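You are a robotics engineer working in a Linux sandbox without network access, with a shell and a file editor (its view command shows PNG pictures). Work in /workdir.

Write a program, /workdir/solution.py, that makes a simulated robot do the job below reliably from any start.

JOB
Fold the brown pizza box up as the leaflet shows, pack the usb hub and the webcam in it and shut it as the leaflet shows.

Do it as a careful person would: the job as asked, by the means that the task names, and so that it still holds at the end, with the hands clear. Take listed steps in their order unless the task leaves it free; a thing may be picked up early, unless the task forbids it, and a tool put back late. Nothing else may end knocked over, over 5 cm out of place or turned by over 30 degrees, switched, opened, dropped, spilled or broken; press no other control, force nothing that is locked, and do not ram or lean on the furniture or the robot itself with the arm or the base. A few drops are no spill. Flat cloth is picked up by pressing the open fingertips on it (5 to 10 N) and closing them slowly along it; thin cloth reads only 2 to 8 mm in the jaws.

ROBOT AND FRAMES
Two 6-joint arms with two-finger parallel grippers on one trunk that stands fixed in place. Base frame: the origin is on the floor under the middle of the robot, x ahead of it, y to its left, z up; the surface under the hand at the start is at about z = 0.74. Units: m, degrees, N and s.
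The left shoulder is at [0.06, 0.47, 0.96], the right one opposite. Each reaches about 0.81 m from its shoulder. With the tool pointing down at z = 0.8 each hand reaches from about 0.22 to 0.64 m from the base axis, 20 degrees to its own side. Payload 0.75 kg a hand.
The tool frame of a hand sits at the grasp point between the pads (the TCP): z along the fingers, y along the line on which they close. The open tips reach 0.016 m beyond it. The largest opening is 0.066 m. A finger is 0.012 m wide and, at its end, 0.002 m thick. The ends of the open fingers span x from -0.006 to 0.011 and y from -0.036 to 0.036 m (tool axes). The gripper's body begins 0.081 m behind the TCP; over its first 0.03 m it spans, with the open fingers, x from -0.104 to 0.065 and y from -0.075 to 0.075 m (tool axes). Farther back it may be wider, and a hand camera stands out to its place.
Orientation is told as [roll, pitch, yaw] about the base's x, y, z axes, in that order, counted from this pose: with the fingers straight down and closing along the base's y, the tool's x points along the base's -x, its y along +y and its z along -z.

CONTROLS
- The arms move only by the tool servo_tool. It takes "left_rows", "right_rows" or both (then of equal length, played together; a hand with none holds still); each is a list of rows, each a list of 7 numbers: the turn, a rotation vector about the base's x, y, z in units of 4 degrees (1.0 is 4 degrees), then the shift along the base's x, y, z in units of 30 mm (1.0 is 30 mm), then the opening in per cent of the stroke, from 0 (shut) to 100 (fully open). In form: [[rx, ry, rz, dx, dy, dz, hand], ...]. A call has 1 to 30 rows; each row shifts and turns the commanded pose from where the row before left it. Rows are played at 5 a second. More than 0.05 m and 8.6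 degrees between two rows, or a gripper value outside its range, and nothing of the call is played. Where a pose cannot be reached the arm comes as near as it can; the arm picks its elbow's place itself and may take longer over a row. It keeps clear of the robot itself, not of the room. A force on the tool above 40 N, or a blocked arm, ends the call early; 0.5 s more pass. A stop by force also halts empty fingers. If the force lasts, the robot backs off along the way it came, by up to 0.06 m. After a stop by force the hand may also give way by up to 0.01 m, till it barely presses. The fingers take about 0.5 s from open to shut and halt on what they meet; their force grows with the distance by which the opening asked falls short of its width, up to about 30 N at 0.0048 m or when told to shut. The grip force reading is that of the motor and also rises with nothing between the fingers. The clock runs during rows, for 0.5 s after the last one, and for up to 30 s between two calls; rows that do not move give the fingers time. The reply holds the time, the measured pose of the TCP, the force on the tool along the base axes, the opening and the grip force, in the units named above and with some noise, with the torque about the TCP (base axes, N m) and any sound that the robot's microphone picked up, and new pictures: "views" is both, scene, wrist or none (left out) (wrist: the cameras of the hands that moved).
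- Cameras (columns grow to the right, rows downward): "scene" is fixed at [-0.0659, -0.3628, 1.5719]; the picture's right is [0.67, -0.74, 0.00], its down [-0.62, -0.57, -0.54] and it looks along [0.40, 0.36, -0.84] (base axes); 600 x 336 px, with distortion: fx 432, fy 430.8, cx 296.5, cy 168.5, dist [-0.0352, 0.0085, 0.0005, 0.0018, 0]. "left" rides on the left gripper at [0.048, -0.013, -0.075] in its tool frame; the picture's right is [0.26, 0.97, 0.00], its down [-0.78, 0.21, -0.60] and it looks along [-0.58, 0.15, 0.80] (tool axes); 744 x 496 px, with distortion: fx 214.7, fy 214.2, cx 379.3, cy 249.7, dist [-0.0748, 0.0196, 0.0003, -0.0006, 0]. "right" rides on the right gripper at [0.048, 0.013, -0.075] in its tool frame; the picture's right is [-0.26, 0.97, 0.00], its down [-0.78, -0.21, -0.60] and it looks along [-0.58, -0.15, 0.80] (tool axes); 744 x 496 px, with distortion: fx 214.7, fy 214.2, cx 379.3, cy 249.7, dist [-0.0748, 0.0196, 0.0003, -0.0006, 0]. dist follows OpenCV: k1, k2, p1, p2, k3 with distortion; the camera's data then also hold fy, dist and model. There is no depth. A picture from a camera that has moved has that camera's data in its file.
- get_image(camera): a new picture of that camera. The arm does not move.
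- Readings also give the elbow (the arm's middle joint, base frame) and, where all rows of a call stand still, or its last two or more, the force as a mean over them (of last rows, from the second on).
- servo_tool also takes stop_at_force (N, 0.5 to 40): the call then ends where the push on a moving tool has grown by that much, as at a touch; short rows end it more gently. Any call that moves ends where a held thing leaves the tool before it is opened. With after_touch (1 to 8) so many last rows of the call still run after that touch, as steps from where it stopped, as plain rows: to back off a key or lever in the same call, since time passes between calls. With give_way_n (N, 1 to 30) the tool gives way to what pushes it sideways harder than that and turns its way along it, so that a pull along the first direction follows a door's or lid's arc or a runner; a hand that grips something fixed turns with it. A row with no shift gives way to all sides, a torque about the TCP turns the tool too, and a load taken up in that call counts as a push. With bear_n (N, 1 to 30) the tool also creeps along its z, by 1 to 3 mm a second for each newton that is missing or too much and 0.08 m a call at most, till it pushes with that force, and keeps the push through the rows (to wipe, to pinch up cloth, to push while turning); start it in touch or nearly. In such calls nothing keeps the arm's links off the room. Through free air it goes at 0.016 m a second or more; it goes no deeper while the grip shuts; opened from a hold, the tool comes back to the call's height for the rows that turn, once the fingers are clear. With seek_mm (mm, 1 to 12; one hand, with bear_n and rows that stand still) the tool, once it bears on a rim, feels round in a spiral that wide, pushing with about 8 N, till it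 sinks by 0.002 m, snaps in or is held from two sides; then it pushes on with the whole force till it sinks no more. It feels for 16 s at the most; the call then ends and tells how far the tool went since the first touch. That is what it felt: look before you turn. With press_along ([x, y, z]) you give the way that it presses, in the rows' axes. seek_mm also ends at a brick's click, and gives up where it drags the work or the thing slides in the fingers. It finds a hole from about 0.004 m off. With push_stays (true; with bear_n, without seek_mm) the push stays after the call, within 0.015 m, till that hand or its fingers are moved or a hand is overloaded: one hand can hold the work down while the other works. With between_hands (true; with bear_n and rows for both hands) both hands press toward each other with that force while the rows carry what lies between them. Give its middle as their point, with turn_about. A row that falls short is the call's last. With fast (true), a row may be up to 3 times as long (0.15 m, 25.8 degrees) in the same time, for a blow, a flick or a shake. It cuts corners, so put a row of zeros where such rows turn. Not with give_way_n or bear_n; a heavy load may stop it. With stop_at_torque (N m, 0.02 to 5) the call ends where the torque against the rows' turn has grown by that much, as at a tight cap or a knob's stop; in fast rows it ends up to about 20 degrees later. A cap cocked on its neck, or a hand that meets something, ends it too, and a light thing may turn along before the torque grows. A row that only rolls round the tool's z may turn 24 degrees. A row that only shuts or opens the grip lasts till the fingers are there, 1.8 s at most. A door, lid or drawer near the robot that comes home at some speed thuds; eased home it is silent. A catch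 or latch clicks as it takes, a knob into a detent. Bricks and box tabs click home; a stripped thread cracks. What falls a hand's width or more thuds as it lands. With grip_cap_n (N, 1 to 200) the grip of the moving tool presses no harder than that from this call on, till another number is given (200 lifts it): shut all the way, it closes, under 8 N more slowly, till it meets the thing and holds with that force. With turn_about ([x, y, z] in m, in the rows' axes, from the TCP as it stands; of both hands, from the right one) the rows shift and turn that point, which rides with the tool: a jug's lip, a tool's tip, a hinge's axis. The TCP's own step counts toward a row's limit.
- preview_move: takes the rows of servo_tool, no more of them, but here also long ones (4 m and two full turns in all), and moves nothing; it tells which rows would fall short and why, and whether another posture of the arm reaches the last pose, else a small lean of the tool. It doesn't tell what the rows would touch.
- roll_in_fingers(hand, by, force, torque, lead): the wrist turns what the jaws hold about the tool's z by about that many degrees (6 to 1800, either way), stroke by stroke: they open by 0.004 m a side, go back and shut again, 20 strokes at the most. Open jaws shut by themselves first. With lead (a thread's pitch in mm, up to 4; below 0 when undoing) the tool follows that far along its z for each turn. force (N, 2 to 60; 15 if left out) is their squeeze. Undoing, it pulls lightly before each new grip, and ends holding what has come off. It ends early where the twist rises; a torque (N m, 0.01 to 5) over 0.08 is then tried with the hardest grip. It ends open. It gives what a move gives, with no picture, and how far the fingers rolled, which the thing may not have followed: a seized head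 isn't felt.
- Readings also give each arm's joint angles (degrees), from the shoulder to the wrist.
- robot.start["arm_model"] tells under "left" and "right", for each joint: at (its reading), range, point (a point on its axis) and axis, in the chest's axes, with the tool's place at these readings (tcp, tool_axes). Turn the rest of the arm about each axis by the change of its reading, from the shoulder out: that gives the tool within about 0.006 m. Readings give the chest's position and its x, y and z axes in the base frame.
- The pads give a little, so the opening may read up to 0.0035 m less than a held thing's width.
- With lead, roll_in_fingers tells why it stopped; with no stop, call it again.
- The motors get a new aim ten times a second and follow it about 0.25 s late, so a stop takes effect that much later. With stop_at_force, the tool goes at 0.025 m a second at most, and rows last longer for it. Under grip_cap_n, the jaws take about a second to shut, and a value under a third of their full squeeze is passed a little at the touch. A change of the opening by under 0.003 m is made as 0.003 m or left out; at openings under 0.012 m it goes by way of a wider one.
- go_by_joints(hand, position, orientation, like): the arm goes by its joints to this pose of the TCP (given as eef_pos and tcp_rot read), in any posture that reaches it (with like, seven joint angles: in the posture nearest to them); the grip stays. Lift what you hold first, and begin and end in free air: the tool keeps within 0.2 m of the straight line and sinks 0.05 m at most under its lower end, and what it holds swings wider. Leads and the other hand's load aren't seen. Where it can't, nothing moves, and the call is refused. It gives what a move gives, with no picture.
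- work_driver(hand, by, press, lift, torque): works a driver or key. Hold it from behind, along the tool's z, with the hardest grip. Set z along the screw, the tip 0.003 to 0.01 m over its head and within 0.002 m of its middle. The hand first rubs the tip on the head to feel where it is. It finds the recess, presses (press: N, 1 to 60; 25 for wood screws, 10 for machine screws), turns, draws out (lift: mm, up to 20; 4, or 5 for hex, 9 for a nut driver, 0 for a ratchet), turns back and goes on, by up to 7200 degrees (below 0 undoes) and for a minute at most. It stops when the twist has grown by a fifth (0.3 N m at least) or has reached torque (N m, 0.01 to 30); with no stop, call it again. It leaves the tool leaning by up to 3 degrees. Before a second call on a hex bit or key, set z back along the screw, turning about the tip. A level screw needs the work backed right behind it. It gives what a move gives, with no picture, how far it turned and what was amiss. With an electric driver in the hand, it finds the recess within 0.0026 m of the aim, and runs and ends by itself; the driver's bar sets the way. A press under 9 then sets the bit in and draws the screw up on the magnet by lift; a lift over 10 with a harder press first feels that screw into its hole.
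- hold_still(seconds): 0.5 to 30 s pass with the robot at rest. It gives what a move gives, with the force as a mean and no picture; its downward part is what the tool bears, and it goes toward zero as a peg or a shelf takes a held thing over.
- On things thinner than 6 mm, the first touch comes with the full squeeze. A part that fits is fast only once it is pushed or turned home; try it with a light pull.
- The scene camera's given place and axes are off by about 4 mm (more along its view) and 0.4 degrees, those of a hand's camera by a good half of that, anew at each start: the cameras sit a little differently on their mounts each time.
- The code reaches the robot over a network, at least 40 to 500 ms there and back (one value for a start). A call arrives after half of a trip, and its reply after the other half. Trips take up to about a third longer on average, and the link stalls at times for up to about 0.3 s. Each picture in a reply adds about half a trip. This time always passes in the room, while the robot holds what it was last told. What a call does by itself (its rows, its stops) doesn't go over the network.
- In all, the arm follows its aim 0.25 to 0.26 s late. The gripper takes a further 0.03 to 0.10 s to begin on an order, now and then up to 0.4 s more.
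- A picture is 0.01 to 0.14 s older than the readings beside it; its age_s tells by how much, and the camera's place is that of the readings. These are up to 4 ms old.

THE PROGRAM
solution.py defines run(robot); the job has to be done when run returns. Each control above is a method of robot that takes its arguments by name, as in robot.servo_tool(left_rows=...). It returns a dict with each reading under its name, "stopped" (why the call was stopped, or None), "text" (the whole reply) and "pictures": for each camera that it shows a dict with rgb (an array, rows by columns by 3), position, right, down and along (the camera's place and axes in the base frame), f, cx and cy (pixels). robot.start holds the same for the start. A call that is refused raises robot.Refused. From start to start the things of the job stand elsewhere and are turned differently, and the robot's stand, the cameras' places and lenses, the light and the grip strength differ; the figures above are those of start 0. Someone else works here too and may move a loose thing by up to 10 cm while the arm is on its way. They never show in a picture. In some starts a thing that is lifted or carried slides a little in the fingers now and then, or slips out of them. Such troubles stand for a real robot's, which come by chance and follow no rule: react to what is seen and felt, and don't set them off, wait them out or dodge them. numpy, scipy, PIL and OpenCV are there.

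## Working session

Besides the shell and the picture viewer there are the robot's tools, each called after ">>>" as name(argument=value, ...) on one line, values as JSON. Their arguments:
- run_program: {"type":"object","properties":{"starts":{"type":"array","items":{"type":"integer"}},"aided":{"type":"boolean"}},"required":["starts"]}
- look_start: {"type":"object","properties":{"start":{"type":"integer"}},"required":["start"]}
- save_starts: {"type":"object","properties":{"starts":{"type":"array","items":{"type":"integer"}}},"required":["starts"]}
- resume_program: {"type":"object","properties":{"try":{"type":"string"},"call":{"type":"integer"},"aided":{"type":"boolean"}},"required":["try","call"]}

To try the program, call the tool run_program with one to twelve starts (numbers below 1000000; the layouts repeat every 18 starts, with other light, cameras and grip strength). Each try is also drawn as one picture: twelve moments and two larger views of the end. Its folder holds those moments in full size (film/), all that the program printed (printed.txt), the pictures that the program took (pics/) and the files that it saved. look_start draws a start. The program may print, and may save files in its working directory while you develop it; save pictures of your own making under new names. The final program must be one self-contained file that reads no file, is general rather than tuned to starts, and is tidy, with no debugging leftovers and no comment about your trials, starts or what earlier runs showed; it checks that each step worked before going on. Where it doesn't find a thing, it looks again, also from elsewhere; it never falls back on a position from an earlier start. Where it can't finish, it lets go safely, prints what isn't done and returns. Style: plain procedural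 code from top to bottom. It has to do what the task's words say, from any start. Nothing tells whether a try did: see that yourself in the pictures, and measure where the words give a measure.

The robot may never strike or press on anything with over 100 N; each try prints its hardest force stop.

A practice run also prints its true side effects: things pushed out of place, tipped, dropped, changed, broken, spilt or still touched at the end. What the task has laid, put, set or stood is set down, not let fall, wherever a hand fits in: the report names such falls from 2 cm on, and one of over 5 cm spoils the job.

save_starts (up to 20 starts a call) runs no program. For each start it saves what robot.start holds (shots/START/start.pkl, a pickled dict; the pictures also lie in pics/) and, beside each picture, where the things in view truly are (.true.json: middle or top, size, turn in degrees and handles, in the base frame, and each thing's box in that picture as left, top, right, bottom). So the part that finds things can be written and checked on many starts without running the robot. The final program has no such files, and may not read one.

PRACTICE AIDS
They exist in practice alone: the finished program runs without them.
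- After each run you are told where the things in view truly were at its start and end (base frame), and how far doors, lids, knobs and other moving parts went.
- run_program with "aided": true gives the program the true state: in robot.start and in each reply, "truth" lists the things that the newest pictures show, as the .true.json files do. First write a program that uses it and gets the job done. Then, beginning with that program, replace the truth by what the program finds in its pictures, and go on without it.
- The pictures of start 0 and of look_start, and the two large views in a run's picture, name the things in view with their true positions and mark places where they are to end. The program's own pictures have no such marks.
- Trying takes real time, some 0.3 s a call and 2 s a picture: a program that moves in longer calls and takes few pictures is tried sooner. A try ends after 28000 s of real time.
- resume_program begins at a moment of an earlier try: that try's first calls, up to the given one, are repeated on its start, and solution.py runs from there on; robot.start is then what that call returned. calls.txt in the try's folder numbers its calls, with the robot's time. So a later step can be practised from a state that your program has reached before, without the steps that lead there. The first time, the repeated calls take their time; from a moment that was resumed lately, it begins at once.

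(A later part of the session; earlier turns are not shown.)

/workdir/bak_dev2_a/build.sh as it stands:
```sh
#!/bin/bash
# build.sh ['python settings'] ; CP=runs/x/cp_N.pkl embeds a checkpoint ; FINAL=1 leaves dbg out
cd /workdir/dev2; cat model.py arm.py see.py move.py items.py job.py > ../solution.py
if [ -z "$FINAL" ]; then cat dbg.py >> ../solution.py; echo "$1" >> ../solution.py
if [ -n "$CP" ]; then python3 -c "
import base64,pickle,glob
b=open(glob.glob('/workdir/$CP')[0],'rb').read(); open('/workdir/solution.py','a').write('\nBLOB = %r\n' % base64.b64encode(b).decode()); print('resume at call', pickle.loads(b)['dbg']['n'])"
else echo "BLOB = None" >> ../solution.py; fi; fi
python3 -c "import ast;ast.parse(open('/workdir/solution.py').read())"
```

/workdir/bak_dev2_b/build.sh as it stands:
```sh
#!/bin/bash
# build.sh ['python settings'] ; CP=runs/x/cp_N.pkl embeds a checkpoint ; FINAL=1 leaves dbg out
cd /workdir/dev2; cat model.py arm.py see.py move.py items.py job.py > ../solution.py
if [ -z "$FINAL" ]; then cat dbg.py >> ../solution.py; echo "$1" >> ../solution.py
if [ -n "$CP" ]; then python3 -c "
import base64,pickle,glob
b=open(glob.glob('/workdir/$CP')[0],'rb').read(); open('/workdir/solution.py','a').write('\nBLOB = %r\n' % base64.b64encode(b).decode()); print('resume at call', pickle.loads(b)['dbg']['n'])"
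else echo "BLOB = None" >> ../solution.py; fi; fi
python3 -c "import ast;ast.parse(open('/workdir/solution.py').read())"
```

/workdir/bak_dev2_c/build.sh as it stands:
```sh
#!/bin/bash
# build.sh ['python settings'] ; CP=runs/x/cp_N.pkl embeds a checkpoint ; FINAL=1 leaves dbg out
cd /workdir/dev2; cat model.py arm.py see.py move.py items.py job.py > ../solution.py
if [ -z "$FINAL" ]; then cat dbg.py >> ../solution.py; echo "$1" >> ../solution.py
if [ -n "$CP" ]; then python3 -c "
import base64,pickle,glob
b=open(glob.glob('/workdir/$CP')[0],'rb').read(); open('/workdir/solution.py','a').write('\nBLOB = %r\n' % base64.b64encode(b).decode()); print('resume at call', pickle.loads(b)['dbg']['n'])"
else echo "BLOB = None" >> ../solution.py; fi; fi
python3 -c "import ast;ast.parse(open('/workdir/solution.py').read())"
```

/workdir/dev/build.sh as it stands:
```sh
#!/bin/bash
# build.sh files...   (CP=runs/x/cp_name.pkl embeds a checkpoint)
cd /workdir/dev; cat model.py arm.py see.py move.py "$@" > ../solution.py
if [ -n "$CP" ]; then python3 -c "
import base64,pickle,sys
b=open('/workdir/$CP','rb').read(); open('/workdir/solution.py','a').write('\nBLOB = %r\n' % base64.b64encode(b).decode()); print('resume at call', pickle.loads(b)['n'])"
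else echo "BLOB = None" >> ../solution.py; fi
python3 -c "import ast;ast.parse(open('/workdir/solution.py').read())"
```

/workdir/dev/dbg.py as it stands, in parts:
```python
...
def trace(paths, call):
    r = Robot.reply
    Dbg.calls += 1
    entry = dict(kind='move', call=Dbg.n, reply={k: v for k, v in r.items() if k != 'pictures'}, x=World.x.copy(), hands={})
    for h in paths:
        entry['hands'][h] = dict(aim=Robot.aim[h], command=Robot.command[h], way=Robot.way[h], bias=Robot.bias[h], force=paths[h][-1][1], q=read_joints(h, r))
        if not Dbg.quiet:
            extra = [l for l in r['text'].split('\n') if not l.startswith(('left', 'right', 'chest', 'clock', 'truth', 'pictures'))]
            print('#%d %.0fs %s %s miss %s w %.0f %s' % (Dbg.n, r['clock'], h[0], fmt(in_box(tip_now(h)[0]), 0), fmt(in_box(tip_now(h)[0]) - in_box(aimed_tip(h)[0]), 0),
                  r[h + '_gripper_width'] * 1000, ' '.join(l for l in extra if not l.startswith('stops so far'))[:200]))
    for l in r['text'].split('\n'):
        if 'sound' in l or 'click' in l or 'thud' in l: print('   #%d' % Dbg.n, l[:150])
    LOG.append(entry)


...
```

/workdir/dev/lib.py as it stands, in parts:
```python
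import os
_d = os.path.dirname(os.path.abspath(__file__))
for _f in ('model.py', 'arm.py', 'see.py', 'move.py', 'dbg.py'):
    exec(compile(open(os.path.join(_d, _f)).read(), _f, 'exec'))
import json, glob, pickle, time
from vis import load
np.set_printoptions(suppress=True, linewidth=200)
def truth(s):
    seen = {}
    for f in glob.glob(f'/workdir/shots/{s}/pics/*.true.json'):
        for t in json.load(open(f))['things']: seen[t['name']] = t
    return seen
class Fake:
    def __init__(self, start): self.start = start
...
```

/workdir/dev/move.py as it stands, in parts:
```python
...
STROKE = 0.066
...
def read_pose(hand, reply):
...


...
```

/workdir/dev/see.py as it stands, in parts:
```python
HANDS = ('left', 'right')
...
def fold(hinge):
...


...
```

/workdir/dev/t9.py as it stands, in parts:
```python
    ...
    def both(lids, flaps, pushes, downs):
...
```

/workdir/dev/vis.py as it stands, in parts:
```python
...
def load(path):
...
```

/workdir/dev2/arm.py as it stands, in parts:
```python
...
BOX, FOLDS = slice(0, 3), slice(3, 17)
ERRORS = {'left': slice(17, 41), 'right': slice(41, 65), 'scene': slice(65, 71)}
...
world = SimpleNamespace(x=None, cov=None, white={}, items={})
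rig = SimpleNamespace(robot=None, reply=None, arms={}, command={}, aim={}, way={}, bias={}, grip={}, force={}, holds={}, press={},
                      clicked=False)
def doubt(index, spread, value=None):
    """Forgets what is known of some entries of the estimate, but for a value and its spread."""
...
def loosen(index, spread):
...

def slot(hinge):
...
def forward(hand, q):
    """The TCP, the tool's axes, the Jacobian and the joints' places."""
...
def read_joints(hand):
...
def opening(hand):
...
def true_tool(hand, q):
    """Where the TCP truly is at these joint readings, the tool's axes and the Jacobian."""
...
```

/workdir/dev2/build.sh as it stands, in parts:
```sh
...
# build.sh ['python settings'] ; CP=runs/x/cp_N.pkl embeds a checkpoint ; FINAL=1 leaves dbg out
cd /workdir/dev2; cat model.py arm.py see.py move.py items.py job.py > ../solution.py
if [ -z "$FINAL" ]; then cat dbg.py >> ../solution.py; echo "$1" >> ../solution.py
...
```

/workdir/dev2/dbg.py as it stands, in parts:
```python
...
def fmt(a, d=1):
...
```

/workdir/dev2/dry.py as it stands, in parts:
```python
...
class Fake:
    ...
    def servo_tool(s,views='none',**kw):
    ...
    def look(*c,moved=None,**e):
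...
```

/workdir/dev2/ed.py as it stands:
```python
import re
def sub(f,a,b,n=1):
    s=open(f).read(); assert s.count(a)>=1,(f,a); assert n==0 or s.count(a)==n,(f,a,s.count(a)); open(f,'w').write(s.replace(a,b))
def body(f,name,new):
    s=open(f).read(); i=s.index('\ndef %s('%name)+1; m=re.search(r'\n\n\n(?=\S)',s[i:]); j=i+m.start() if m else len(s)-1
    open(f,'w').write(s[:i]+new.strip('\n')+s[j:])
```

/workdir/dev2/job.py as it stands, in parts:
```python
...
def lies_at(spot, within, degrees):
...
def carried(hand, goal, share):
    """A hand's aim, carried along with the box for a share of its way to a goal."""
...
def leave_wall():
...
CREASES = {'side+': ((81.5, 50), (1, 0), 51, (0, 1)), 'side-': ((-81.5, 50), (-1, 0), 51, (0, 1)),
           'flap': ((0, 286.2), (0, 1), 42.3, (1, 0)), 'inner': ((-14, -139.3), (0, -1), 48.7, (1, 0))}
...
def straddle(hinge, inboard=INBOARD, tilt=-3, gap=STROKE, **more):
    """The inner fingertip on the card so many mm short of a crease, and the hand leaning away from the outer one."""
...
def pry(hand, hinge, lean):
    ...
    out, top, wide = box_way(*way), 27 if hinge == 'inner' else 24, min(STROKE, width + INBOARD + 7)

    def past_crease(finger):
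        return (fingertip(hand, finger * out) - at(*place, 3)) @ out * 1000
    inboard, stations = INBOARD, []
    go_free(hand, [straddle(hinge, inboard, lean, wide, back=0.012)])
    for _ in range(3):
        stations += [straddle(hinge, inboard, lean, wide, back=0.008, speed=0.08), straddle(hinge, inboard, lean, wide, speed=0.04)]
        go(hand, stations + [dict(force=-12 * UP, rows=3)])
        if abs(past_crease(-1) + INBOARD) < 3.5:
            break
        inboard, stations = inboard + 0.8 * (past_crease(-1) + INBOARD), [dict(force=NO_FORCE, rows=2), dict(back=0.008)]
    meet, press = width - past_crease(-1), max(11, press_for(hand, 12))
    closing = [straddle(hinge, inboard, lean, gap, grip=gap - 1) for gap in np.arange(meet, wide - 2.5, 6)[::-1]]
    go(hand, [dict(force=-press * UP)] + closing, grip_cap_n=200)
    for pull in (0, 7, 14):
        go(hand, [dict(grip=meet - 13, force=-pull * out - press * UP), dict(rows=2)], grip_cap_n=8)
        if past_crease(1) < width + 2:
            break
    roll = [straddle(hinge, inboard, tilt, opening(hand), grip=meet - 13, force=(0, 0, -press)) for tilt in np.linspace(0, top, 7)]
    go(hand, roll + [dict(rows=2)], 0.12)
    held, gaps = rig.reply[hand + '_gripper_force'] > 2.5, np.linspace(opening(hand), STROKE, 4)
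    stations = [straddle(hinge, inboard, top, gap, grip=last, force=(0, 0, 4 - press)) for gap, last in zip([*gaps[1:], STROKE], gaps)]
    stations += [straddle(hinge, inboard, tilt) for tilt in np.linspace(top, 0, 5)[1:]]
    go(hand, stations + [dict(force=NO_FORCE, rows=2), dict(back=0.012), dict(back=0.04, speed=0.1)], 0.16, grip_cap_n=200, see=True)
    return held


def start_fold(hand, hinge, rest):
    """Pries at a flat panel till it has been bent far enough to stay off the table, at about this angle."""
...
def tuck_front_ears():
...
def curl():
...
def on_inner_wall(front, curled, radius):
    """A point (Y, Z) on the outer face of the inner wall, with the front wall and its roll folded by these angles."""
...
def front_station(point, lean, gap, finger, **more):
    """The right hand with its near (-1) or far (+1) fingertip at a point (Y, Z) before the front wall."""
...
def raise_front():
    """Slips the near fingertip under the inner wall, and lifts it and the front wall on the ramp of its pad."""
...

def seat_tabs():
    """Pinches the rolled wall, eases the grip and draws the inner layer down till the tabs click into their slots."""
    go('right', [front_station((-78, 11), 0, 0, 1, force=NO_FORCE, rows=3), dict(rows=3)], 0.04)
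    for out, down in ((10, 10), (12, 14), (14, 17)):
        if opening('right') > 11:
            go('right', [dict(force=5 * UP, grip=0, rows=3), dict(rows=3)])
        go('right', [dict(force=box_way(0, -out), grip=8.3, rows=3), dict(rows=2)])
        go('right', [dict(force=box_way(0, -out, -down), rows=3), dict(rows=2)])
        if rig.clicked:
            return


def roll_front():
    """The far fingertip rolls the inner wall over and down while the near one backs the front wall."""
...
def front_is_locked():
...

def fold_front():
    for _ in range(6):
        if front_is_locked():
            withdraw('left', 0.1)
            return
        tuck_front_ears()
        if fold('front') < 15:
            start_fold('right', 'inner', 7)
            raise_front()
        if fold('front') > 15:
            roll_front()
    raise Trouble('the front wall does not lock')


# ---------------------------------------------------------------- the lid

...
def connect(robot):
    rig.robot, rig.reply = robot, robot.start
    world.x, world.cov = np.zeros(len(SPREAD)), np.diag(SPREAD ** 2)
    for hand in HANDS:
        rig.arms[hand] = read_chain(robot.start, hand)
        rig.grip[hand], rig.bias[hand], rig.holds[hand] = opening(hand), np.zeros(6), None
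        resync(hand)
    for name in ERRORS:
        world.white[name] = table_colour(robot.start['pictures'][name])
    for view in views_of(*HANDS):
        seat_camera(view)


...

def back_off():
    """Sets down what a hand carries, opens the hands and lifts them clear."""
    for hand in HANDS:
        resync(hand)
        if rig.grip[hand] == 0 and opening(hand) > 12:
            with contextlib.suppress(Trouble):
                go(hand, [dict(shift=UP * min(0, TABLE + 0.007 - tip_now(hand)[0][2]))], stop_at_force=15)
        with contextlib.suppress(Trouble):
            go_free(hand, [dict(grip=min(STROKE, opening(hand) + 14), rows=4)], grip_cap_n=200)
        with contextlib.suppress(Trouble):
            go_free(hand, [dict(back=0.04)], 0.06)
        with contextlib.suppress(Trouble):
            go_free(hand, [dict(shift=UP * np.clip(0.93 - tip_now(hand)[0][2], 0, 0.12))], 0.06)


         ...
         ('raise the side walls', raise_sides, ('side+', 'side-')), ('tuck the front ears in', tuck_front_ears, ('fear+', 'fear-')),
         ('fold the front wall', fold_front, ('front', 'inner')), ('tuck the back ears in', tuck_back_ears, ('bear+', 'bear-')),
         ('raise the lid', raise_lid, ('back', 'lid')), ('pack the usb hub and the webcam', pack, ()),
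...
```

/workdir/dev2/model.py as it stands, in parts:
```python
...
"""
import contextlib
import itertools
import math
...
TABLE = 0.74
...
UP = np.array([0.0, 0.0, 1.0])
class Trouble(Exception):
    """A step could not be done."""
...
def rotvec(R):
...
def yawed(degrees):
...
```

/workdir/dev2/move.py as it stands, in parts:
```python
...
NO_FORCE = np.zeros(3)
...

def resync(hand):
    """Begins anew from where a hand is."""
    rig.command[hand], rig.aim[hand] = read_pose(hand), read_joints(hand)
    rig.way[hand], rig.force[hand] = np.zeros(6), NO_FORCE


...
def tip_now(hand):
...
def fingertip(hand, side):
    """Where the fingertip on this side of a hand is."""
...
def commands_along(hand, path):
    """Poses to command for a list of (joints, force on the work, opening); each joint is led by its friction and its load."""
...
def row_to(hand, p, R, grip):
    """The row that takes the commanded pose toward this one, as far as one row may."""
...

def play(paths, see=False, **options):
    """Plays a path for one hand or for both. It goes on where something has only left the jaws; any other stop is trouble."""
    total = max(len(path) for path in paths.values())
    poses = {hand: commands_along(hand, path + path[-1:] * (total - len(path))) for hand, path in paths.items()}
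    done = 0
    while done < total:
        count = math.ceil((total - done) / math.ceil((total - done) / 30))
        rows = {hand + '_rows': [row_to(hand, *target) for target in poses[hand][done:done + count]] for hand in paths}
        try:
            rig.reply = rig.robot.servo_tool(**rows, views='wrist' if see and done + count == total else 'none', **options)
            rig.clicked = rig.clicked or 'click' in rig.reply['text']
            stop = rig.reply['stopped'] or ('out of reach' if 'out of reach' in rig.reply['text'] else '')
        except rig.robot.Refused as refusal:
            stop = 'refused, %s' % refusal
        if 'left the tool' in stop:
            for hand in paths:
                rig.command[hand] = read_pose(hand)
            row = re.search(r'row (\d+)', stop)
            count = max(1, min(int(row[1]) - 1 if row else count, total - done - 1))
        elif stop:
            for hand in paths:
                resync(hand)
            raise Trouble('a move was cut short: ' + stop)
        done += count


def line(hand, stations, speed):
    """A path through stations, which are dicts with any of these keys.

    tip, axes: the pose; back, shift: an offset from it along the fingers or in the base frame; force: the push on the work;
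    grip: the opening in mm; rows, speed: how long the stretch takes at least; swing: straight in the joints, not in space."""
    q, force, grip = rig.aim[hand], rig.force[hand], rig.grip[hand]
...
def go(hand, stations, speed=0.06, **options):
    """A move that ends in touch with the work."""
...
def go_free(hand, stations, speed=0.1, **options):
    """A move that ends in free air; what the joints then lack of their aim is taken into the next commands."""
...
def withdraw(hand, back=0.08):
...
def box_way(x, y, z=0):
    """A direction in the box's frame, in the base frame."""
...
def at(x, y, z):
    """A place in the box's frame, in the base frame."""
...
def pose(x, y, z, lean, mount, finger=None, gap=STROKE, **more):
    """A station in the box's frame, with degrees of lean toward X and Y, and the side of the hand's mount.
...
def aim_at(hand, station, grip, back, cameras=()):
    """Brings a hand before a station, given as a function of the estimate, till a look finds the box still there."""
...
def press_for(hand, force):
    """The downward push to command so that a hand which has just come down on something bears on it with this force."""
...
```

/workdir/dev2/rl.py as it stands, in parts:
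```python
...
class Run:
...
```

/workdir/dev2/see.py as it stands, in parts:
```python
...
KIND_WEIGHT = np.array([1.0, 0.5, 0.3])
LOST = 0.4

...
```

```bash
cd /workdir/dev2; cat > /tmp/a.py <<'EOF'
import sys; sys.path.insert(0,'/workdir/dev2')
from rl import *
for name,cp,c in (('073_start53',4,128),('072_start19',4,108),('069_start2',4,210),('073_start37',7,174)):
    R=Run(name); s=pickle.load(open(R.dir+'/cp_%d.pkl'%cp,'rb')); b=s['rig']['bias']['right']
    L={e['call']:e for e in R.log if e['kind']=='move'}
    rig.reply=L[c]['reply']; q=read_joints('right'); world.x=L[c]['x']
    p0,R0=forward('right',q)[:2]; p1,R1=forward('right',q-b)[:2]; p2,R2,_=true_tool('right',q)
    print(name,'bias deg',fmt(np.degrees(b)),'cmd-read',fmt((p1-p0)*1000),fmt(np.degrees(rotvec(R1@R0.T))),'true-read',fmt((p2-p0)*1000),fmt(np.degrees(rotvec(R2@R0.T))))
    for k in range(c-1,c+3):
        if k in L and 'right' in L[k]['hands']:
            rig.reply=L[k]['reply']; print('  ',k,'q-aim',fmt(np.degrees(read_joints('right')-L[k]['hands']['right']['aim'])),'q',fmt(np.degrees(read_joints('right'))),fmt(rig.reply['right_contact_force'],0), L[k]['reply']['clock'])
EOF
python3 /tmp/a.py
```

```text
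073_start53 bias deg (1.9 3.1 2.0 -0.8 0.5 -1.6) cmd-read (22.6 10.3 34.0) (5.1 -2.8 -3.6) true-read (8.7 -1.3 -0.1) (-2.9 -3.0 3.6)
   127 q-aim (-0.0 0.5 -0.8 0.4 1.1 -0.2) q (52.4 41.9 85.9 7.6 49.7 54.5) (-5 -7 19) 417.5
   128 q-aim (0.1 -4.6 9.1 0.4 -7.6 5.3) q (58.9 56.8 57.1 -7.3 86.2 69.5) (5 10 2) 420.2
   129 q-aim (0.1 -0.6 -4.2 -5.1 5.2 6.8) q (58.9 60.9 43.8 -12.9 99.0 71.0) (-8 -12 2) 421.7
   130 q-aim (-0.2 -0.7 -6.4 -5.2 6.2 6.9) q (52.7 35.8 77.5 -0.4 65.0 63.5) (0 1 -4) 425.5
072_start19 bias deg (-0.4 0.6 0.7 2.5 0.9 -2.7) cmd-read (7.9 5.9 10.4) (0.9 -3.2 -1.4) true-read (6.3 -1.8 -1.0) (0.8 1.2 -1.0)
   107 q-aim (0.6 -1.6 1.3 -0.7 -1.1 0.8) q (59.3 57.0 51.8 -2.1 69.9 60.2) (1 4 -2) 362.1
   108 q-aim (0.4 -1.7 1.6 -0.8 -0.8 0.6) q (59.1 56.9 52.0 -2.3 70.2 60.0) (5 8 2) 364.3
   109 q-aim (-2.3 -1.0 0.3 -1.6 1.0 -1.0) q (56.5 57.6 50.8 -3.1 72.1 58.4) (-11 -12 2) 365.4
   110 q-aim (-2.3 -0.9 0.1 -1.7 1.3 -1.0) q (56.5 57.7 50.5 -3.2 72.3 58.4) (-4 -0 16) 367.2
069_start2 bias deg (-0.4 0.9 -0.2 1.7 1.4 -1.9) cmd-read (4.9 5.2 8.3) (0.9 -2.5 -0.9) true-read (-0.7 -9.8 0.9) (-2.3 1.0 -0.2)
   209 q-aim (-0.7 -0.8 1.0 -0.6 0.4 -0.6) q (57.6 60.3 46.9 -0.1 71.1 59.3) (-7 2 1) 623.7
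   210 q-aim (-3.1 -0.4 2.1 -1.3 -0.3 -0.5) q (55.2 60.7 47.9 -0.8 70.4 59.5) (-3 -5 -1) 625.6
   211 q-aim (-3.0 -0.3 1.8 -1.2 0.3 -0.9) q (55.3 60.8 47.7 -0.7 71.0 59.0) (-6 -6 8) 626.5
   212 q-aim (-2.1 -0.7 -0.5 -0.5 0.7 0.0) q (56.1 60.4 45.3 -0.0 71.4 60.0) (2 -4 -3) 628.4
073_start37 bias deg (-0.7 0.5 -0.4 1.1 2.2 -1.4) cmd-read (2.9 7.5 4.0) (0.9 -2.3 0.0) true-read (6.4 -1.3 -0.9) (1.1 1.0 -0.8)
   173 q-aim (0.3 0.2 0.4 -0.6 -0.6 0.7) q (38.2 52.1 66.3 -9.8 53.9 43.9) (-5 -4 3) 584.0
   174 q-aim (-18.3 -8.9 19.4 -12.2 -8.9 73.0) q (39.0 46.7 63.4 -8.1 63.2 39.2) (1 1 1) 586.6
   175 q-aim (-0.1 2.1 -4.0 1.0 3.1 0.1) q (57.1 57.7 39.9 5.1 75.2 -33.8) (-1 -0 1) 590.7
   176 q-aim (0.0 1.9 -3.6 -0.3 1.3 0.3) q (57.1 60.5 18.2 4.6 93.6 -31.4) (-5 -9 -0) 594.1
```

```bash
cd /workdir/dev2; cat > /tmp/a.py <<'EOF'
import sys; sys.path.insert(0,'/workdir/dev2')
from rl import *
seen=set()
for d in sorted(glob.glob('/workdir/runs/07*')+glob.glob('/workdir/runs/06[6-9]*')):
    name=d.split('/')[-1]
    try: R=Run(name)
    except: continue
    for e in R.log:
        if e['kind']!='move': continue
        for l in e['reply']['text'].split('\n'):
            if l.startswith(('left_','right_','chest','clock','stops so')) or 'allow a turn' in l: continue
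            k=re.sub(r'[-\d.]+','',l)[:60].replace('left','').replace('right','')
            if k not in seen: seen.add(k); print(name,e['call'],repr(e['reply']['stopped'])[:20],'|',l[:420])
EOF
python3 /tmp/a.py
```

```text
066_start0 83 None | heard: click, click
067_start7 35 'stopped in row 4 (l | stopped in row 4 (left hand): the force on the tool passed its limit at 40 N (the readings are from after the stop); the commanded pose is now the measured one
067_start9 111 'stopped in row 21 ( | stopped in row 21 (right hand): the force on the tool passed its limit at 40 N (the readings are from after the stop); the commanded pose is now the measured one
069_start2 210 'stopped in row 5 (r | stopped in row 5 (right hand): the held thing left the tool; the commanded pose is now the measured one
069_start6 1 None | head pan, tilt: [-15.0, 52.8]
070_start11 17 None | right hand out of reach, approached as far as the arm can: row 2 (row 2: the arm would meet the robot's body; short by 0.004 m and 1.0 degrees)
073_start53 76 None | left hand out of reach, approached as far as the arm can: row 3 (row 3: the arm would meet the robot's body; short by 0.004 m and 0.0 degrees)
```

```bash
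cd /workdir/dev2; cat > /tmp/t8.py <<'EOF'
import sys; sys.path.insert(0,'/workdir/dev2')
from rl import *
for name in sys.argv[1:]:
    R=Run(name); groups=[]; cur=None
    for e in R.log:
        if e['kind']=='move' and e['where'].endswith('pry'):
            if cur is None: cur=[]; groups.append(cur)
            cur.append(e)
        elif e['kind']!='move' or not e['where'].endswith('pry'): cur=None
    out=name[4:]
    for g in groups:
        h=list(g[0]['hands'])[0]; world.x=g[0]['x']; rig.reply=g[0]['reply']; p=yawed(world.x[2]).T@(tip_now(h)[0]-at(0,0,0))*1000
        hinge='inner' if h=='right' else 'flap' if p[1]>200 else 'side+' if p[0]>0 else 'side-'
        place,way,width,_=CREASES[hinge]; w=box_way(*way); c=at(*place,0); o=[]
        if len(g)<5: continue
        for e in g[1:-2]:
            if h not in e['hands']: continue
            rig.reply=e['reply']; o.append('%.0f'%((fingertip(h,w)-c)@w*1000-width))
        out+=' | %s z%.0f %s %s'%(hinge[::4]if 'side' in hinge else hinge[0],g[1]['reply'][h+'_contact_force'][2],','.join(o),'OK' if g[-2]['reply'][h+'_gripper_force']>2.5 else 'x')
    print(out[:330])
EOF
python3 /tmp/t8.py 073_start53 073_start37 073_start51 073_start30 073_start34 073_start46
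cat > /tmp/a.py <<'EOF'
import sys; sys.path.insert(0,'/workdir/dev2')
from rl import *
good={};bad=[]
for d in sorted(glob.glob('/workdir/runs/07[1-9]*')):
    name=d.split('/')[-1]; R=Run(name)
    for e in R.log:
        if e['kind']=='look' and 'box' in e['truth'] and e['result'][1]>=25 and 'survey' not in e['where']:
            err=np.hypot(*(e['x'][:2]-e['truth']['box'][:2]))
            if err<.016: good.setdefault(e['where'].split('/')[-1]+('M' if e['args']['moved'] is not None else ''),[]).append(e['result'][0])
            else: bad.append('%s#%d %s %.2f/%d %.0f'%(name[9:],e['call'],e['where'][-10:],*e['result'],err*1000))
for k,v in good.items(): print(k,len(v),fmt(np.percentile(v,[0,5,25,50]),2),end='; ')
print(); print(bad)
EOF
python3 /tmp/a.py
```

```text
start53 | s+ z22 6,4,-1 x | s+ z21 7,4,-2 OK | s- z25 6,6,-1 OK | i z25 8,1,-2,-7 x | i z20 11,10,-0 OK | i z18 10,0,-11 x | i z24 9,7,7,7,-4 x | i z28 9,9,9,8,7 x | i z21 7,4,-7 x | i z21 8,6,6,5,4 x | i z23 7,7,6,5,-11 x | i z21 8,4,-7 x | i z20 8,4,-7 x | i z24 8,8,8 OK | i z21 7,5,-8 x | i z22 9,9,9,8,6 x | i z23 8,8,8,7,7 x
start37 | s+ z22 4,4,2 x | s+ z20 7,3,-1 OK | s- z24 7,1,-3 OK | i z20 8,3,-2 OK | f z23 7,6,-0 OK
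start51 | s+ z23 7,1,-1 x | s+ z19 9,5,4,-3 OK | s- z26 7,6,2 OK | i z21 9,3,-1 OK | f z31 7,5,5 OK | f z22 6,6,5,0 OK
start30 | s+ z21 7,1,-1 OK | s- z16 8,6,-0 OK | i z24 8,6,-2 OK | f z26 8,3,0 OK
start34 | s+ z22 5,4,-1 OK | s- z23 6,5,1 OK | i z21 7,5,-1 OK | f z23 7,7,7,7,5 x | f z28 6,6,6 OK | f z22 7,1,-0 OK
start46 | s+ z23 8,2,-2 OK | s- z26 6,6,1 OK | i z21 7,4,-2 OK | f z24 7,2,-2 OK
aim_at 304 (0.57 0.71 0.79 0.86); hold_down 73 (0.39 0.71 0.77 0.80); slideM 94 (0.49 0.66 0.71 0.77); swing_blankM 18 (0.69 0.75 0.78 0.79); start_fold 112 (0.00 0.63 0.88 0.97); lift_side 30 (0.76 0.77 0.88 0.93); overbend_side 60 (0.60 0.62 0.80 0.85); tuck_ear 119 (0.63 0.68 0.80 0.86); raise_front 15 (0.81 0.81 0.83 0.86); roll_front 19 (0.00 0.04 0.71 0.79); hold_tray 84 (0.58 0.72 0.84 0.89); place_tray 14 (0.66 0.77 0.94 0.97); look_at_lid 87 (0.66 0.74 0.84 0.88); bring 52 (0.43 0.57 0.73 0.83); tuck_flap 20 (0.88 0.89 0.92 0.93); shut_lid 10 (0.90 0.90 0.91 0.92);  14 (0.76 0.82 0.92 0.95); place_trayM 1 (0.47 0.47 0.47 0.47); slide 1 (0.93 0.93 0.93 0.93); 
['35#33 lank/slide 0.30/80 18', '53#70 ides/slide 0.48/150 28', '53#72 old/aim_at 0.15/107 28', '53#140 aise_front 0.25/161 56', '53#141 aise_front 0.49/365 56', '53#157 /hold_down 0.55/289 30']
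```

```bash
cd /workdir/dev2; python3 rl.py 073_start37 115 123 | cut -c1-170; python3 rl.py 073_start37 L 43 45
```

```text
#115 roll_front/seat_tabs 377 r tip(-6 -77 17) off(-2 1 6) rot(0.7 -0.3 0.7) F(4 10 0)/(0 0 5) w8.3 
#116 roll_front/seat_tabs 378 r tip(1 -80 17) off(5 -2 6) rot(0.9 -1.0 0.1) F(6 23 4)/(-0 -10 0) w10.9 
#117 roll_front/seat_tabs 380 r tip(1 -82 12) off(5 -4 1) rot(0.4 -0.8 -0.0) F(1 13 9)/(-0 -10 -10) w11.2 
#118 roll_front/seat_tabs 382 r tip(0 -82 13) off(4 -4 2) rot(0.3 -0.6 -0.0) F(4 5 -5)/(0 0 5) w8.3 heard: click, click 
#119 roll_front/seat_tabs 384 r tip(4 -86 12) off(8 -8 1) rot(0.1 -0.6 -0.0) F(1 16 2)/(0 -12 0) w9.2 
#120 roll_front/seat_tabs 386 r tip(2 -87 7) off(6 -9 -4) rot(-0.1 -0.5 -0.5) F(-4 10 12)/(0 -12 -14) w10.1 
#121 oll_front/leave_wall 389 r tip(-3 -83 81) off(1 -5 -10) rot(-1.0 0.3 0.6) F(1 2 -5)/(0 0 0) w32.8 
   L43 r 0.00/64 box(371 90 -2)(360 82 -3 0) 
   L44 rs 0.64/172 box(368 85 -3)(360 82 -3 0) fear- 84/90
   L45 rs 0.90/175 box(365 83 -4)(360 82 -3 0) 
#123 fold_front/withdraw 393 l tip(-12 130 81) off(2 -1 2) rot(-0.5 -0.2 -0.1) F(6 -2 -6)/(0 0 0) w54.0 
```

View /workdir/my/a.png

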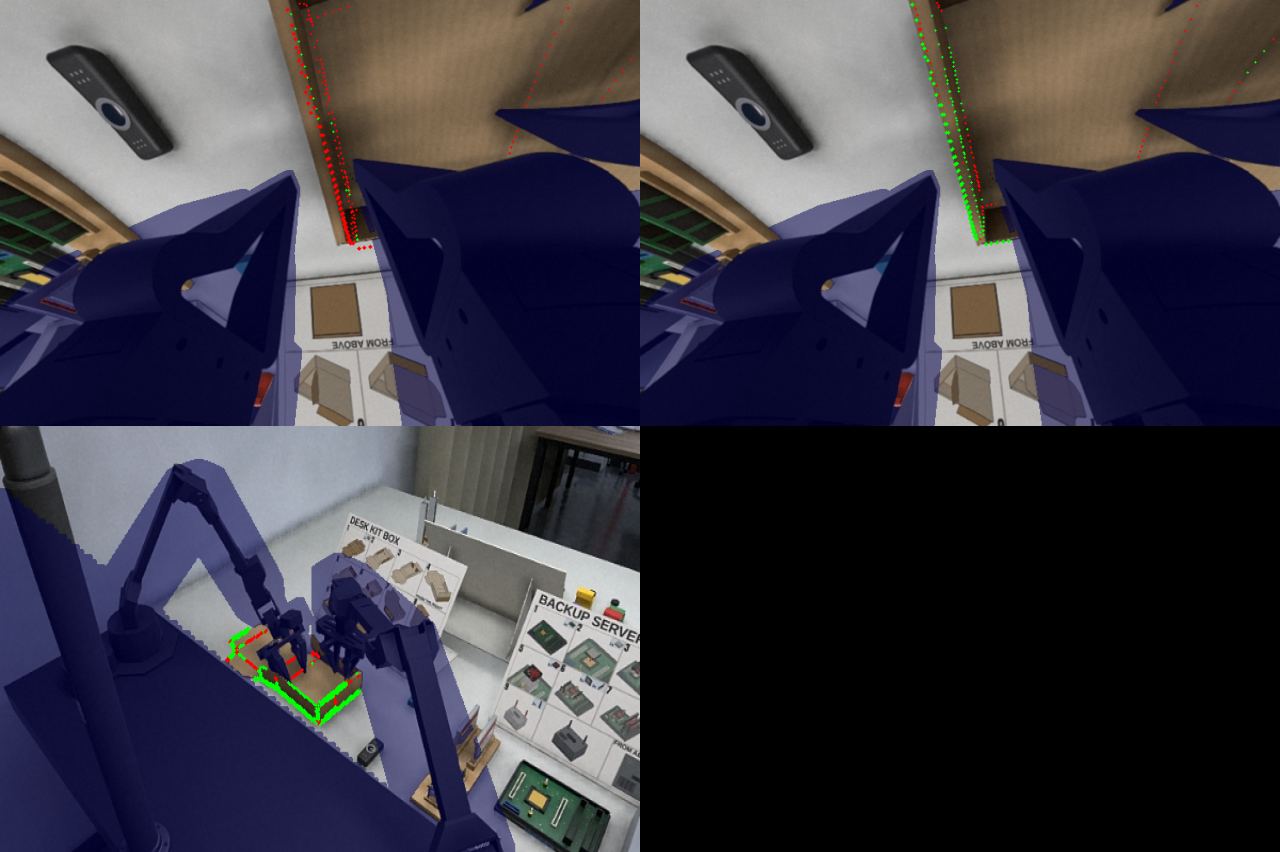

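```bash
cd /workdir/dev2; python3 - <<'EOF'
from ed import *
body('move.py','resync','''
def resync(hand):
    """Begins anew from where a hand is."""
    rig.aim[hand], rig.way[hand], rig.force[hand] = read_joints(hand), np.zeros(6), NO_FORCE
''')
body('move.py','play','''
def play(paths, see=False, **options):
    """Plays a path for one hand or for both. It goes on where something has only left the jaws; any other stop is trouble.

    A stop sets both hands' commands to where they are, so a hand that stood by has to take up its push again."""
    total = max(len(path) for path in paths.values())
    poses = {hand: commands_along(hand, path + path[-1:] * (total - len(path))) for hand, path in paths.items()}
    done = 0
    while done < total:
        count, before = math.ceil((total - done) / math.ceil((total - done) / 30)), dict(rig.command)
        rows = {hand + '_rows': [row_to(hand, *target) for target in poses[hand][done:done + count]] for hand in paths}
        try:
            rig.reply = rig.robot.servo_tool(**rows, views='wrist' if see and done + count == total else 'none', **options)
        except rig.robot.Refused as refusal:
            rig.command = before
            raise Trouble('a move was refused: %s' % refusal)
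        rig.clicked = rig.clicked or 'click' in rig.reply['text']
        stop, short = rig.reply['stopped'], re.search(r'out of reach.*?row (\\d+)', rig.reply['text'])
        if stop:
            rig.command = {hand: read_pose(hand) for hand in HANDS}
            if 'left the tool' not in stop:
                raise Trouble('a move was cut short: ' + stop)
            for hand in set(HANDS) - set(paths):
                go(hand, [dict(rows=2)])
            row = re.search(r'row (\\d+)', stop)
            count = max(1, min(int(row[1]) - 1 if row else count, total - done - 1))
        elif short:
            rig.command.update({hand: poses[hand][done + int(short[1]) - 1][:2] for hand in paths})
            raise Trouble('a place is out of reach')
        done += count
''')
sub('job.py',"""        rig.grip[hand], rig.bias[hand], rig.holds[hand] = opening(hand), np.zeros(6), None
""","""        rig.command[hand], rig.grip[hand], rig.bias[hand], rig.holds[hand] = read_pose(hand), opening(hand), np.zeros(6), None
""")
sub('job.py',"""            with contextlib.suppress(Trouble):
                go(hand, [dict(shift=UP * min(0, TABLE + 0.007 - tip_now(hand)[0][2]))], stop_at_force=15)
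        with contextlib.suppress(Trouble):
            go_free(hand, [dict(grip=min(STROKE, opening(hand) + 14), rows=4)], grip_cap_n=200)
        with contextlib.suppress(Trouble):
            go_free(hand, [dict(back=0.04)], 0.06)
        with contextlib.suppress(Trouble):
            go_free(hand, [dict(shift=UP * np.clip(0.93 - tip_now(hand)[0][2], 0, 0.12))], 0.06)
""","""            try_move(hand, dict(shift=UP * min(0, TABLE + 0.007 - tip_now(hand)[0][2])), stop_at_force=15)
        try_move(hand, dict(grip=min(STROKE, opening(hand) + 14), rows=4), grip_cap_n=200)
        try_move(hand, dict(back=0.04))
        try_move(hand, dict(shift=UP * np.clip(0.93 - tip_now(hand)[0][2], 0, 0.12)))
""")
sub('job.py',"def back_off():\n","""def try_move(hand, station, **options):
    try:
        go_free(hand, [station], 0.06, **options)
    except Trouble:
        resync(hand)


def back_off():
""")
sub('model.py','import contextlib\n','')
sub('see.py','LOST = 0.4','LOST = 0.55')
sub('job.py',"""        go(hand, stations + [dict(force=-12 * UP, rows=3)])""","""        go(hand, stations + [dict(force=-9 * UP, rows=3)])""")
sub('job.py',"""    meet, press = width - past_crease(-1), max(11, press_for(hand, 12))
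    closing = [straddle(hinge, inboard, lean, gap, grip=gap - 1) for gap in np.arange(meet, wide - 2.5, 6)[::-1]]
    go(hand, [dict(force=-press * UP)] + closing, grip_cap_n=200)
    for pull in (0, 7, 14):
        go(hand, [dict(grip=meet - 13, force=-pull * out - press * UP), dict(rows=2)], grip_cap_n=8)
        if past_crease(1) < width + 2:
            break
    roll =""","""    meet, press = width - past_crease(-1), max(11, press_for(hand, 12))
    closing = [straddle(hinge, inboard, lean, gap, grip=gap - 1) for gap in np.arange(meet, wide - 2.5, 6)[::-1]]
    go(hand, [dict(force=(3 - press) * UP)] + closing, grip_cap_n=200)
    go(hand, [dict(grip=meet - 13), dict(rows=2)], grip_cap_n=8)
    if past_crease(1) > width + 2 and rig.reply[hand + '_contact_force'][2] < 27:
        go(hand, [dict(force=rig.force[hand] - 7 * out), dict(rows=2)])
    roll =""")
body('job.py','seat_tabs','''
def seat_tabs():
    """Pinches the rolled wall, eases the grip and draws the inner layer down till the tabs click into their slots."""
    go('right', [front_station((-78, 11), 0, 0, 1, force=NO_FORCE, rows=3), dict(rows=3)], 0.04)
    for out, down in ((10, 10), (12, 14), (14, 17)):
        if opening('right') > 11:
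            go('right', [dict(force=5 * UP, grip=0, rows=3), dict(rows=3)])
        for force in (box_way(0, -out), box_way(0, -out, -down)):
            if rig.clicked:
                return
            go('right', [dict(force=force, grip=8.3, rows=3), dict(rows=2)])
''')
body('job.py','fold_front','''
def fold_front():
    for _ in range(9):
        if front_is_locked():
            withdraw('left', 0.1)
            return
        tuck_front_ears()
        if fold('front') > 15 or curl() > 55:
            roll_front()
        else:
            if on_inner_wall(fold('front'), curl(), 48.7)[1] < 10:
                start_fold('right', 'inner', 7)
            raise_front()
    raise Trouble('the front wall does not lock')
''')
sub('job.py',"fold_front, ('front', 'inner'))","fold_front, ('front', 'top', 'inner'))")
EOF
cat /tmp/t7.py; python3 /tmp/t7.py 073_start37 073_start51 073_start30 073_start34 073_start46 072_start22 072_start26 072_start28 072_start19 | cut -c1-250
```

```text
import sys; sys.path.insert(0,'/workdir/dev2')
from rl import *
for name in sys.argv[1:]:
    R=Run(name); L=R.log
    ks=[i for i,e in enumerate(L) if e['kind']=='move' and e['where'].endswith('roll_front')]
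    if not ks: continue
    k=ks[0]; t={}
    for e in L[:k]:
        if e['kind']=='look': t.update(e['truth'])
    o=name[:3]+name[9:]+' s %.0f %.0f e %.0f %.0f |'%tuple(t[h] for h in('side+','side-','fear+','fear-'))
    for e in L[k+3:k+12]:
        if e['kind']!='move' or 'leave' in e['where']: break
        rig.reply=e['reply']; world.x=e['x']; p=in_box(tip_now('right')[0]) if 0 else yawed(world.x[2]).T@(tip_now('right')[0]-at(0,0,0))*1000
        o+=' %.0f,%.0f w%.1f g%.0f%s;'%(p[1],p[2],opening('right'),e['reply']['right_gripper_force'],' CLICK'*('click' in e['reply']['text']))
    print(o)
07337 s 84 84 e 88 89 | -71,17 w26.2 g2; -74,17 w16.2 g33; -77,17 w8.3 g33; -80,17 w10.9 g6; -82,12 w11.2 g6; -82,13 w8.3 g33 CLICK; -86,12 w9.2 g6; -87,7 w10.1 g8;
07351 s 85 84 e 88 88 | -73,15 w26.4 g1; -75,16 w16.8 g23; -78,17 w8.4 g23; -84,15 w9.6 g5; -88,8 w9.8 g5 CLICK;
07330 s 83 87 e 88 87 | -71,14 w26.5 g2; -74,15 w17.2 g28; -77,15 w8.3 g27; -80,14 w10.9 g5 CLICK; -81,12 w11.9 g7;
07334 s 87 85 e 85 88 | -71,13 w26.0 g1; -77,14 w8.1 g33; -80,12 w8.7 g12; -80,11 w8.7 g13; -80,11 w8.7 g13; -81,11 w8.7 g13; -82,11 w8.7 g13 CLICK; -82,10 w8.7 g13;
07346 s 84 85 e 86 88 | -72,16 w26.2 g2; -77,16 w8.2 g33; -82,11 w9.2 g5; -83,10 w9.7 g7 CLICK;
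07222 s 84 85 e 86 88 | -72,15 w25.7 g1; -78,15 w8.3 g33; -79,13 w10.2 g6; -80,12 w8.6 g13; -82,12 w8.6 g12; -82,11 w8.6 g13; -84,11 w8.6 g13 CLICK; -84,9 w8.9 g13;
07226 s 86 86 e 87 87 | -71,16 w26.4 g1; -78,15 w8.3 g33; -83,11 w9.2 g6; -83,7 w9.9 g6; -83,7 w9.6 g7; -85,4 w10.2 g8 CLICK;
07228 s 86 86 e 86 88 | -71,14 w24.6 g3; -74,14 w17.8 g17; -75,15 w16.5 g14; -79,14 w10.0 g9; -79,12 w10.0 g9; -83,12 w9.5 g5; -84,4 w10.6 g8 CLICK;
07219 s 84 85 e 86 88 | -72,19 w26.2 g2; -73,20 w17.1 g30; -74,20 w14.4 g29; -77,20 w8.4 g30; -95,20 w8.4 g30; -95,20 w8.4 g30; -95,20 w8.4 g30; -95,20 w8.4 g30; -95,20 w8.4 g30;
```

```bash
cd /workdir/dev2; cat > /tmp/a.py <<'EOF'
import sys; sys.path.insert(0,'/workdir/dev2')
from rl import *
from collections import Counter
C=Counter()
for d in sorted(glob.glob('/workdir/runs/07*')+glob.glob('/workdir/runs/06[6-9]*')):
    name=d.split('/')[-1]
    try: R=Run(name)
    except: continue
    C[tuple((e['where'].split('/')[-1],l) for e in R.log if e['kind']=='move' for l in e['reply']['text'].split('\n') if 'heard' in l)]+=1
for k,v in C.items(): print(v,k)
EOF
python3 /tmp/a.py
```

```text
2 (('roll_front', 'heard: click, click'),)
11 ()
2 (('hold_tray', 'heard: click, click'),)
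19 (('seat_tabs', 'heard: click, click'),)
1 (('leave_wall', 'heard: click, click'),)
```

```bash
cd /workdir/dev2; python3 - <<'EOF'
from ed import *
body('job.py','place_tray','''
def straddle_wall():
    def wall():
        return pose(0, -78, 20, (0, 0), (1, 0))
    aim_at('right', wall, 40, 0.065)
    go('right', [dict(wall(), back=0.04, speed=0.1), wall()])


def place_tray(spot):
    """Slides the tray to a spot by its rolled front wall."""
    if lies_at(spot, 0.015, 5):
        return
    straddle_wall()
    go('right', [dict(grip=0), dict(rows=2)], grip_cap_n=20)
    for _ in range(3):
        if opening('right') > 4 and not lies_at(spot, 0.005, 3):
            go('right', [carried('right', spot, 1), dict(rows=2)], see=True)
            look('right', moved=spot)
    leave_wall()
    look('right')
    if not lies_at(spot, 0.015, 5):
        raise Trouble('the tray does not slide to its place')
''')
body('job.py','seat_tabs','''
def seat_tabs():
    """Pinches the rolled wall, eases the grip and draws the inner layer down till the tabs click into their slots."""
    go('right', [front_station((-78, 11), 0, 0, 1, force=NO_FORCE, rows=3), dict(rows=3)], 0.04)
    for out, down in ((10, 10), (12, 14), (14, 17)):
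        if opening('right') > 11 and not rig.clicked:
            go('right', [dict(force=5 * UP, grip=0, rows=3), dict(rows=3)])
        for force in (box_way(0, -out), box_way(0, -out, -down)):
            if not rig.clicked:
                go('right', [dict(force=force, grip=8.3, rows=3), dict(rows=2)])
    leave_wall()
    loosen(BOX, (0.005, 0.005, 1))
    if rig.clicked:
        doubt([slot('front'), slot('top'), slot('inner')], 1, (90, 81, 98))
        look('right')
    else:
        go_free('right', [dict(shift=box_way(0, -0.05, 0.02))], see=True)
        look(*ERRORS, front=90, top=82, inner=98)
''')
s=open('job.py').read()
i=s.index("    seat_tabs()\n    leave_wall()"); j=s.index("def fold_front")
s=s[:i]+"\n\n"+s[j:]
open('job.py','w').write(s)
body('job.py','fold_front','''
def fold_front():
    for attempt in range(9):
        rolled = fold('front') > 82 and curl() > 160
        if rolled and (rig.clicked or attempt > 4):
            withdraw('left', 0.1)
            return
        tuck_front_ears()
        if rolled:
            straddle_wall()
            seat_tabs()
        elif fold('front') > 15 or curl() > 55:
            roll_front()
            seat_tabs()
        else:
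            if on_inner_wall(fold('front'), curl(), 48.7)[1] < 10:
                start_fold('right', 'inner', 7)
            raise_front()
    raise Trouble('the front wall does not lock')
''')
EOF
sed -n '/^def roll_front/,/^def fold_front/p' job.py | tail -9; grep -n "clicked\|click" dry.py; python3 dry.py 17 2>&1 | tail -5
```

```text
        path += [front_station(on_inner_wall(front + t * (88 - front), curled + t * (40 - curled), 40), 35, 0, 1) for t in np.arange(6) / 6]
        path += [roll_station(c) for c in range(40, 101, 10)]
    approach('right', path[0], path[0]['grip'], back=0.04)
    go('right', path, 0.05)
    go('right', [roll_station(c) for c in range(110, 131, 10)], 0.05)
    go('right', [roll_station(c) for c in range(140, 161, 10)], 0.05)


def fold_front():
42:        return dict(s.r,stopped=None,text='click'*('seat' in where()))
   platf 18 raise_sides/stand_up/lift_side
   leaf 3 make_room/bring/pick
   zmin -2 raise_sides/stand_up/start_fold/pry
   lq4 18 tuck_back_ears/tuck_ear
   lq1 -20 pack/park/hover/approach
```

```bash
cd /workdir/dev2; ./build.sh 'GUARD=0; STOP_AT_TROUBLE=False'
```

```text
(no output)
```

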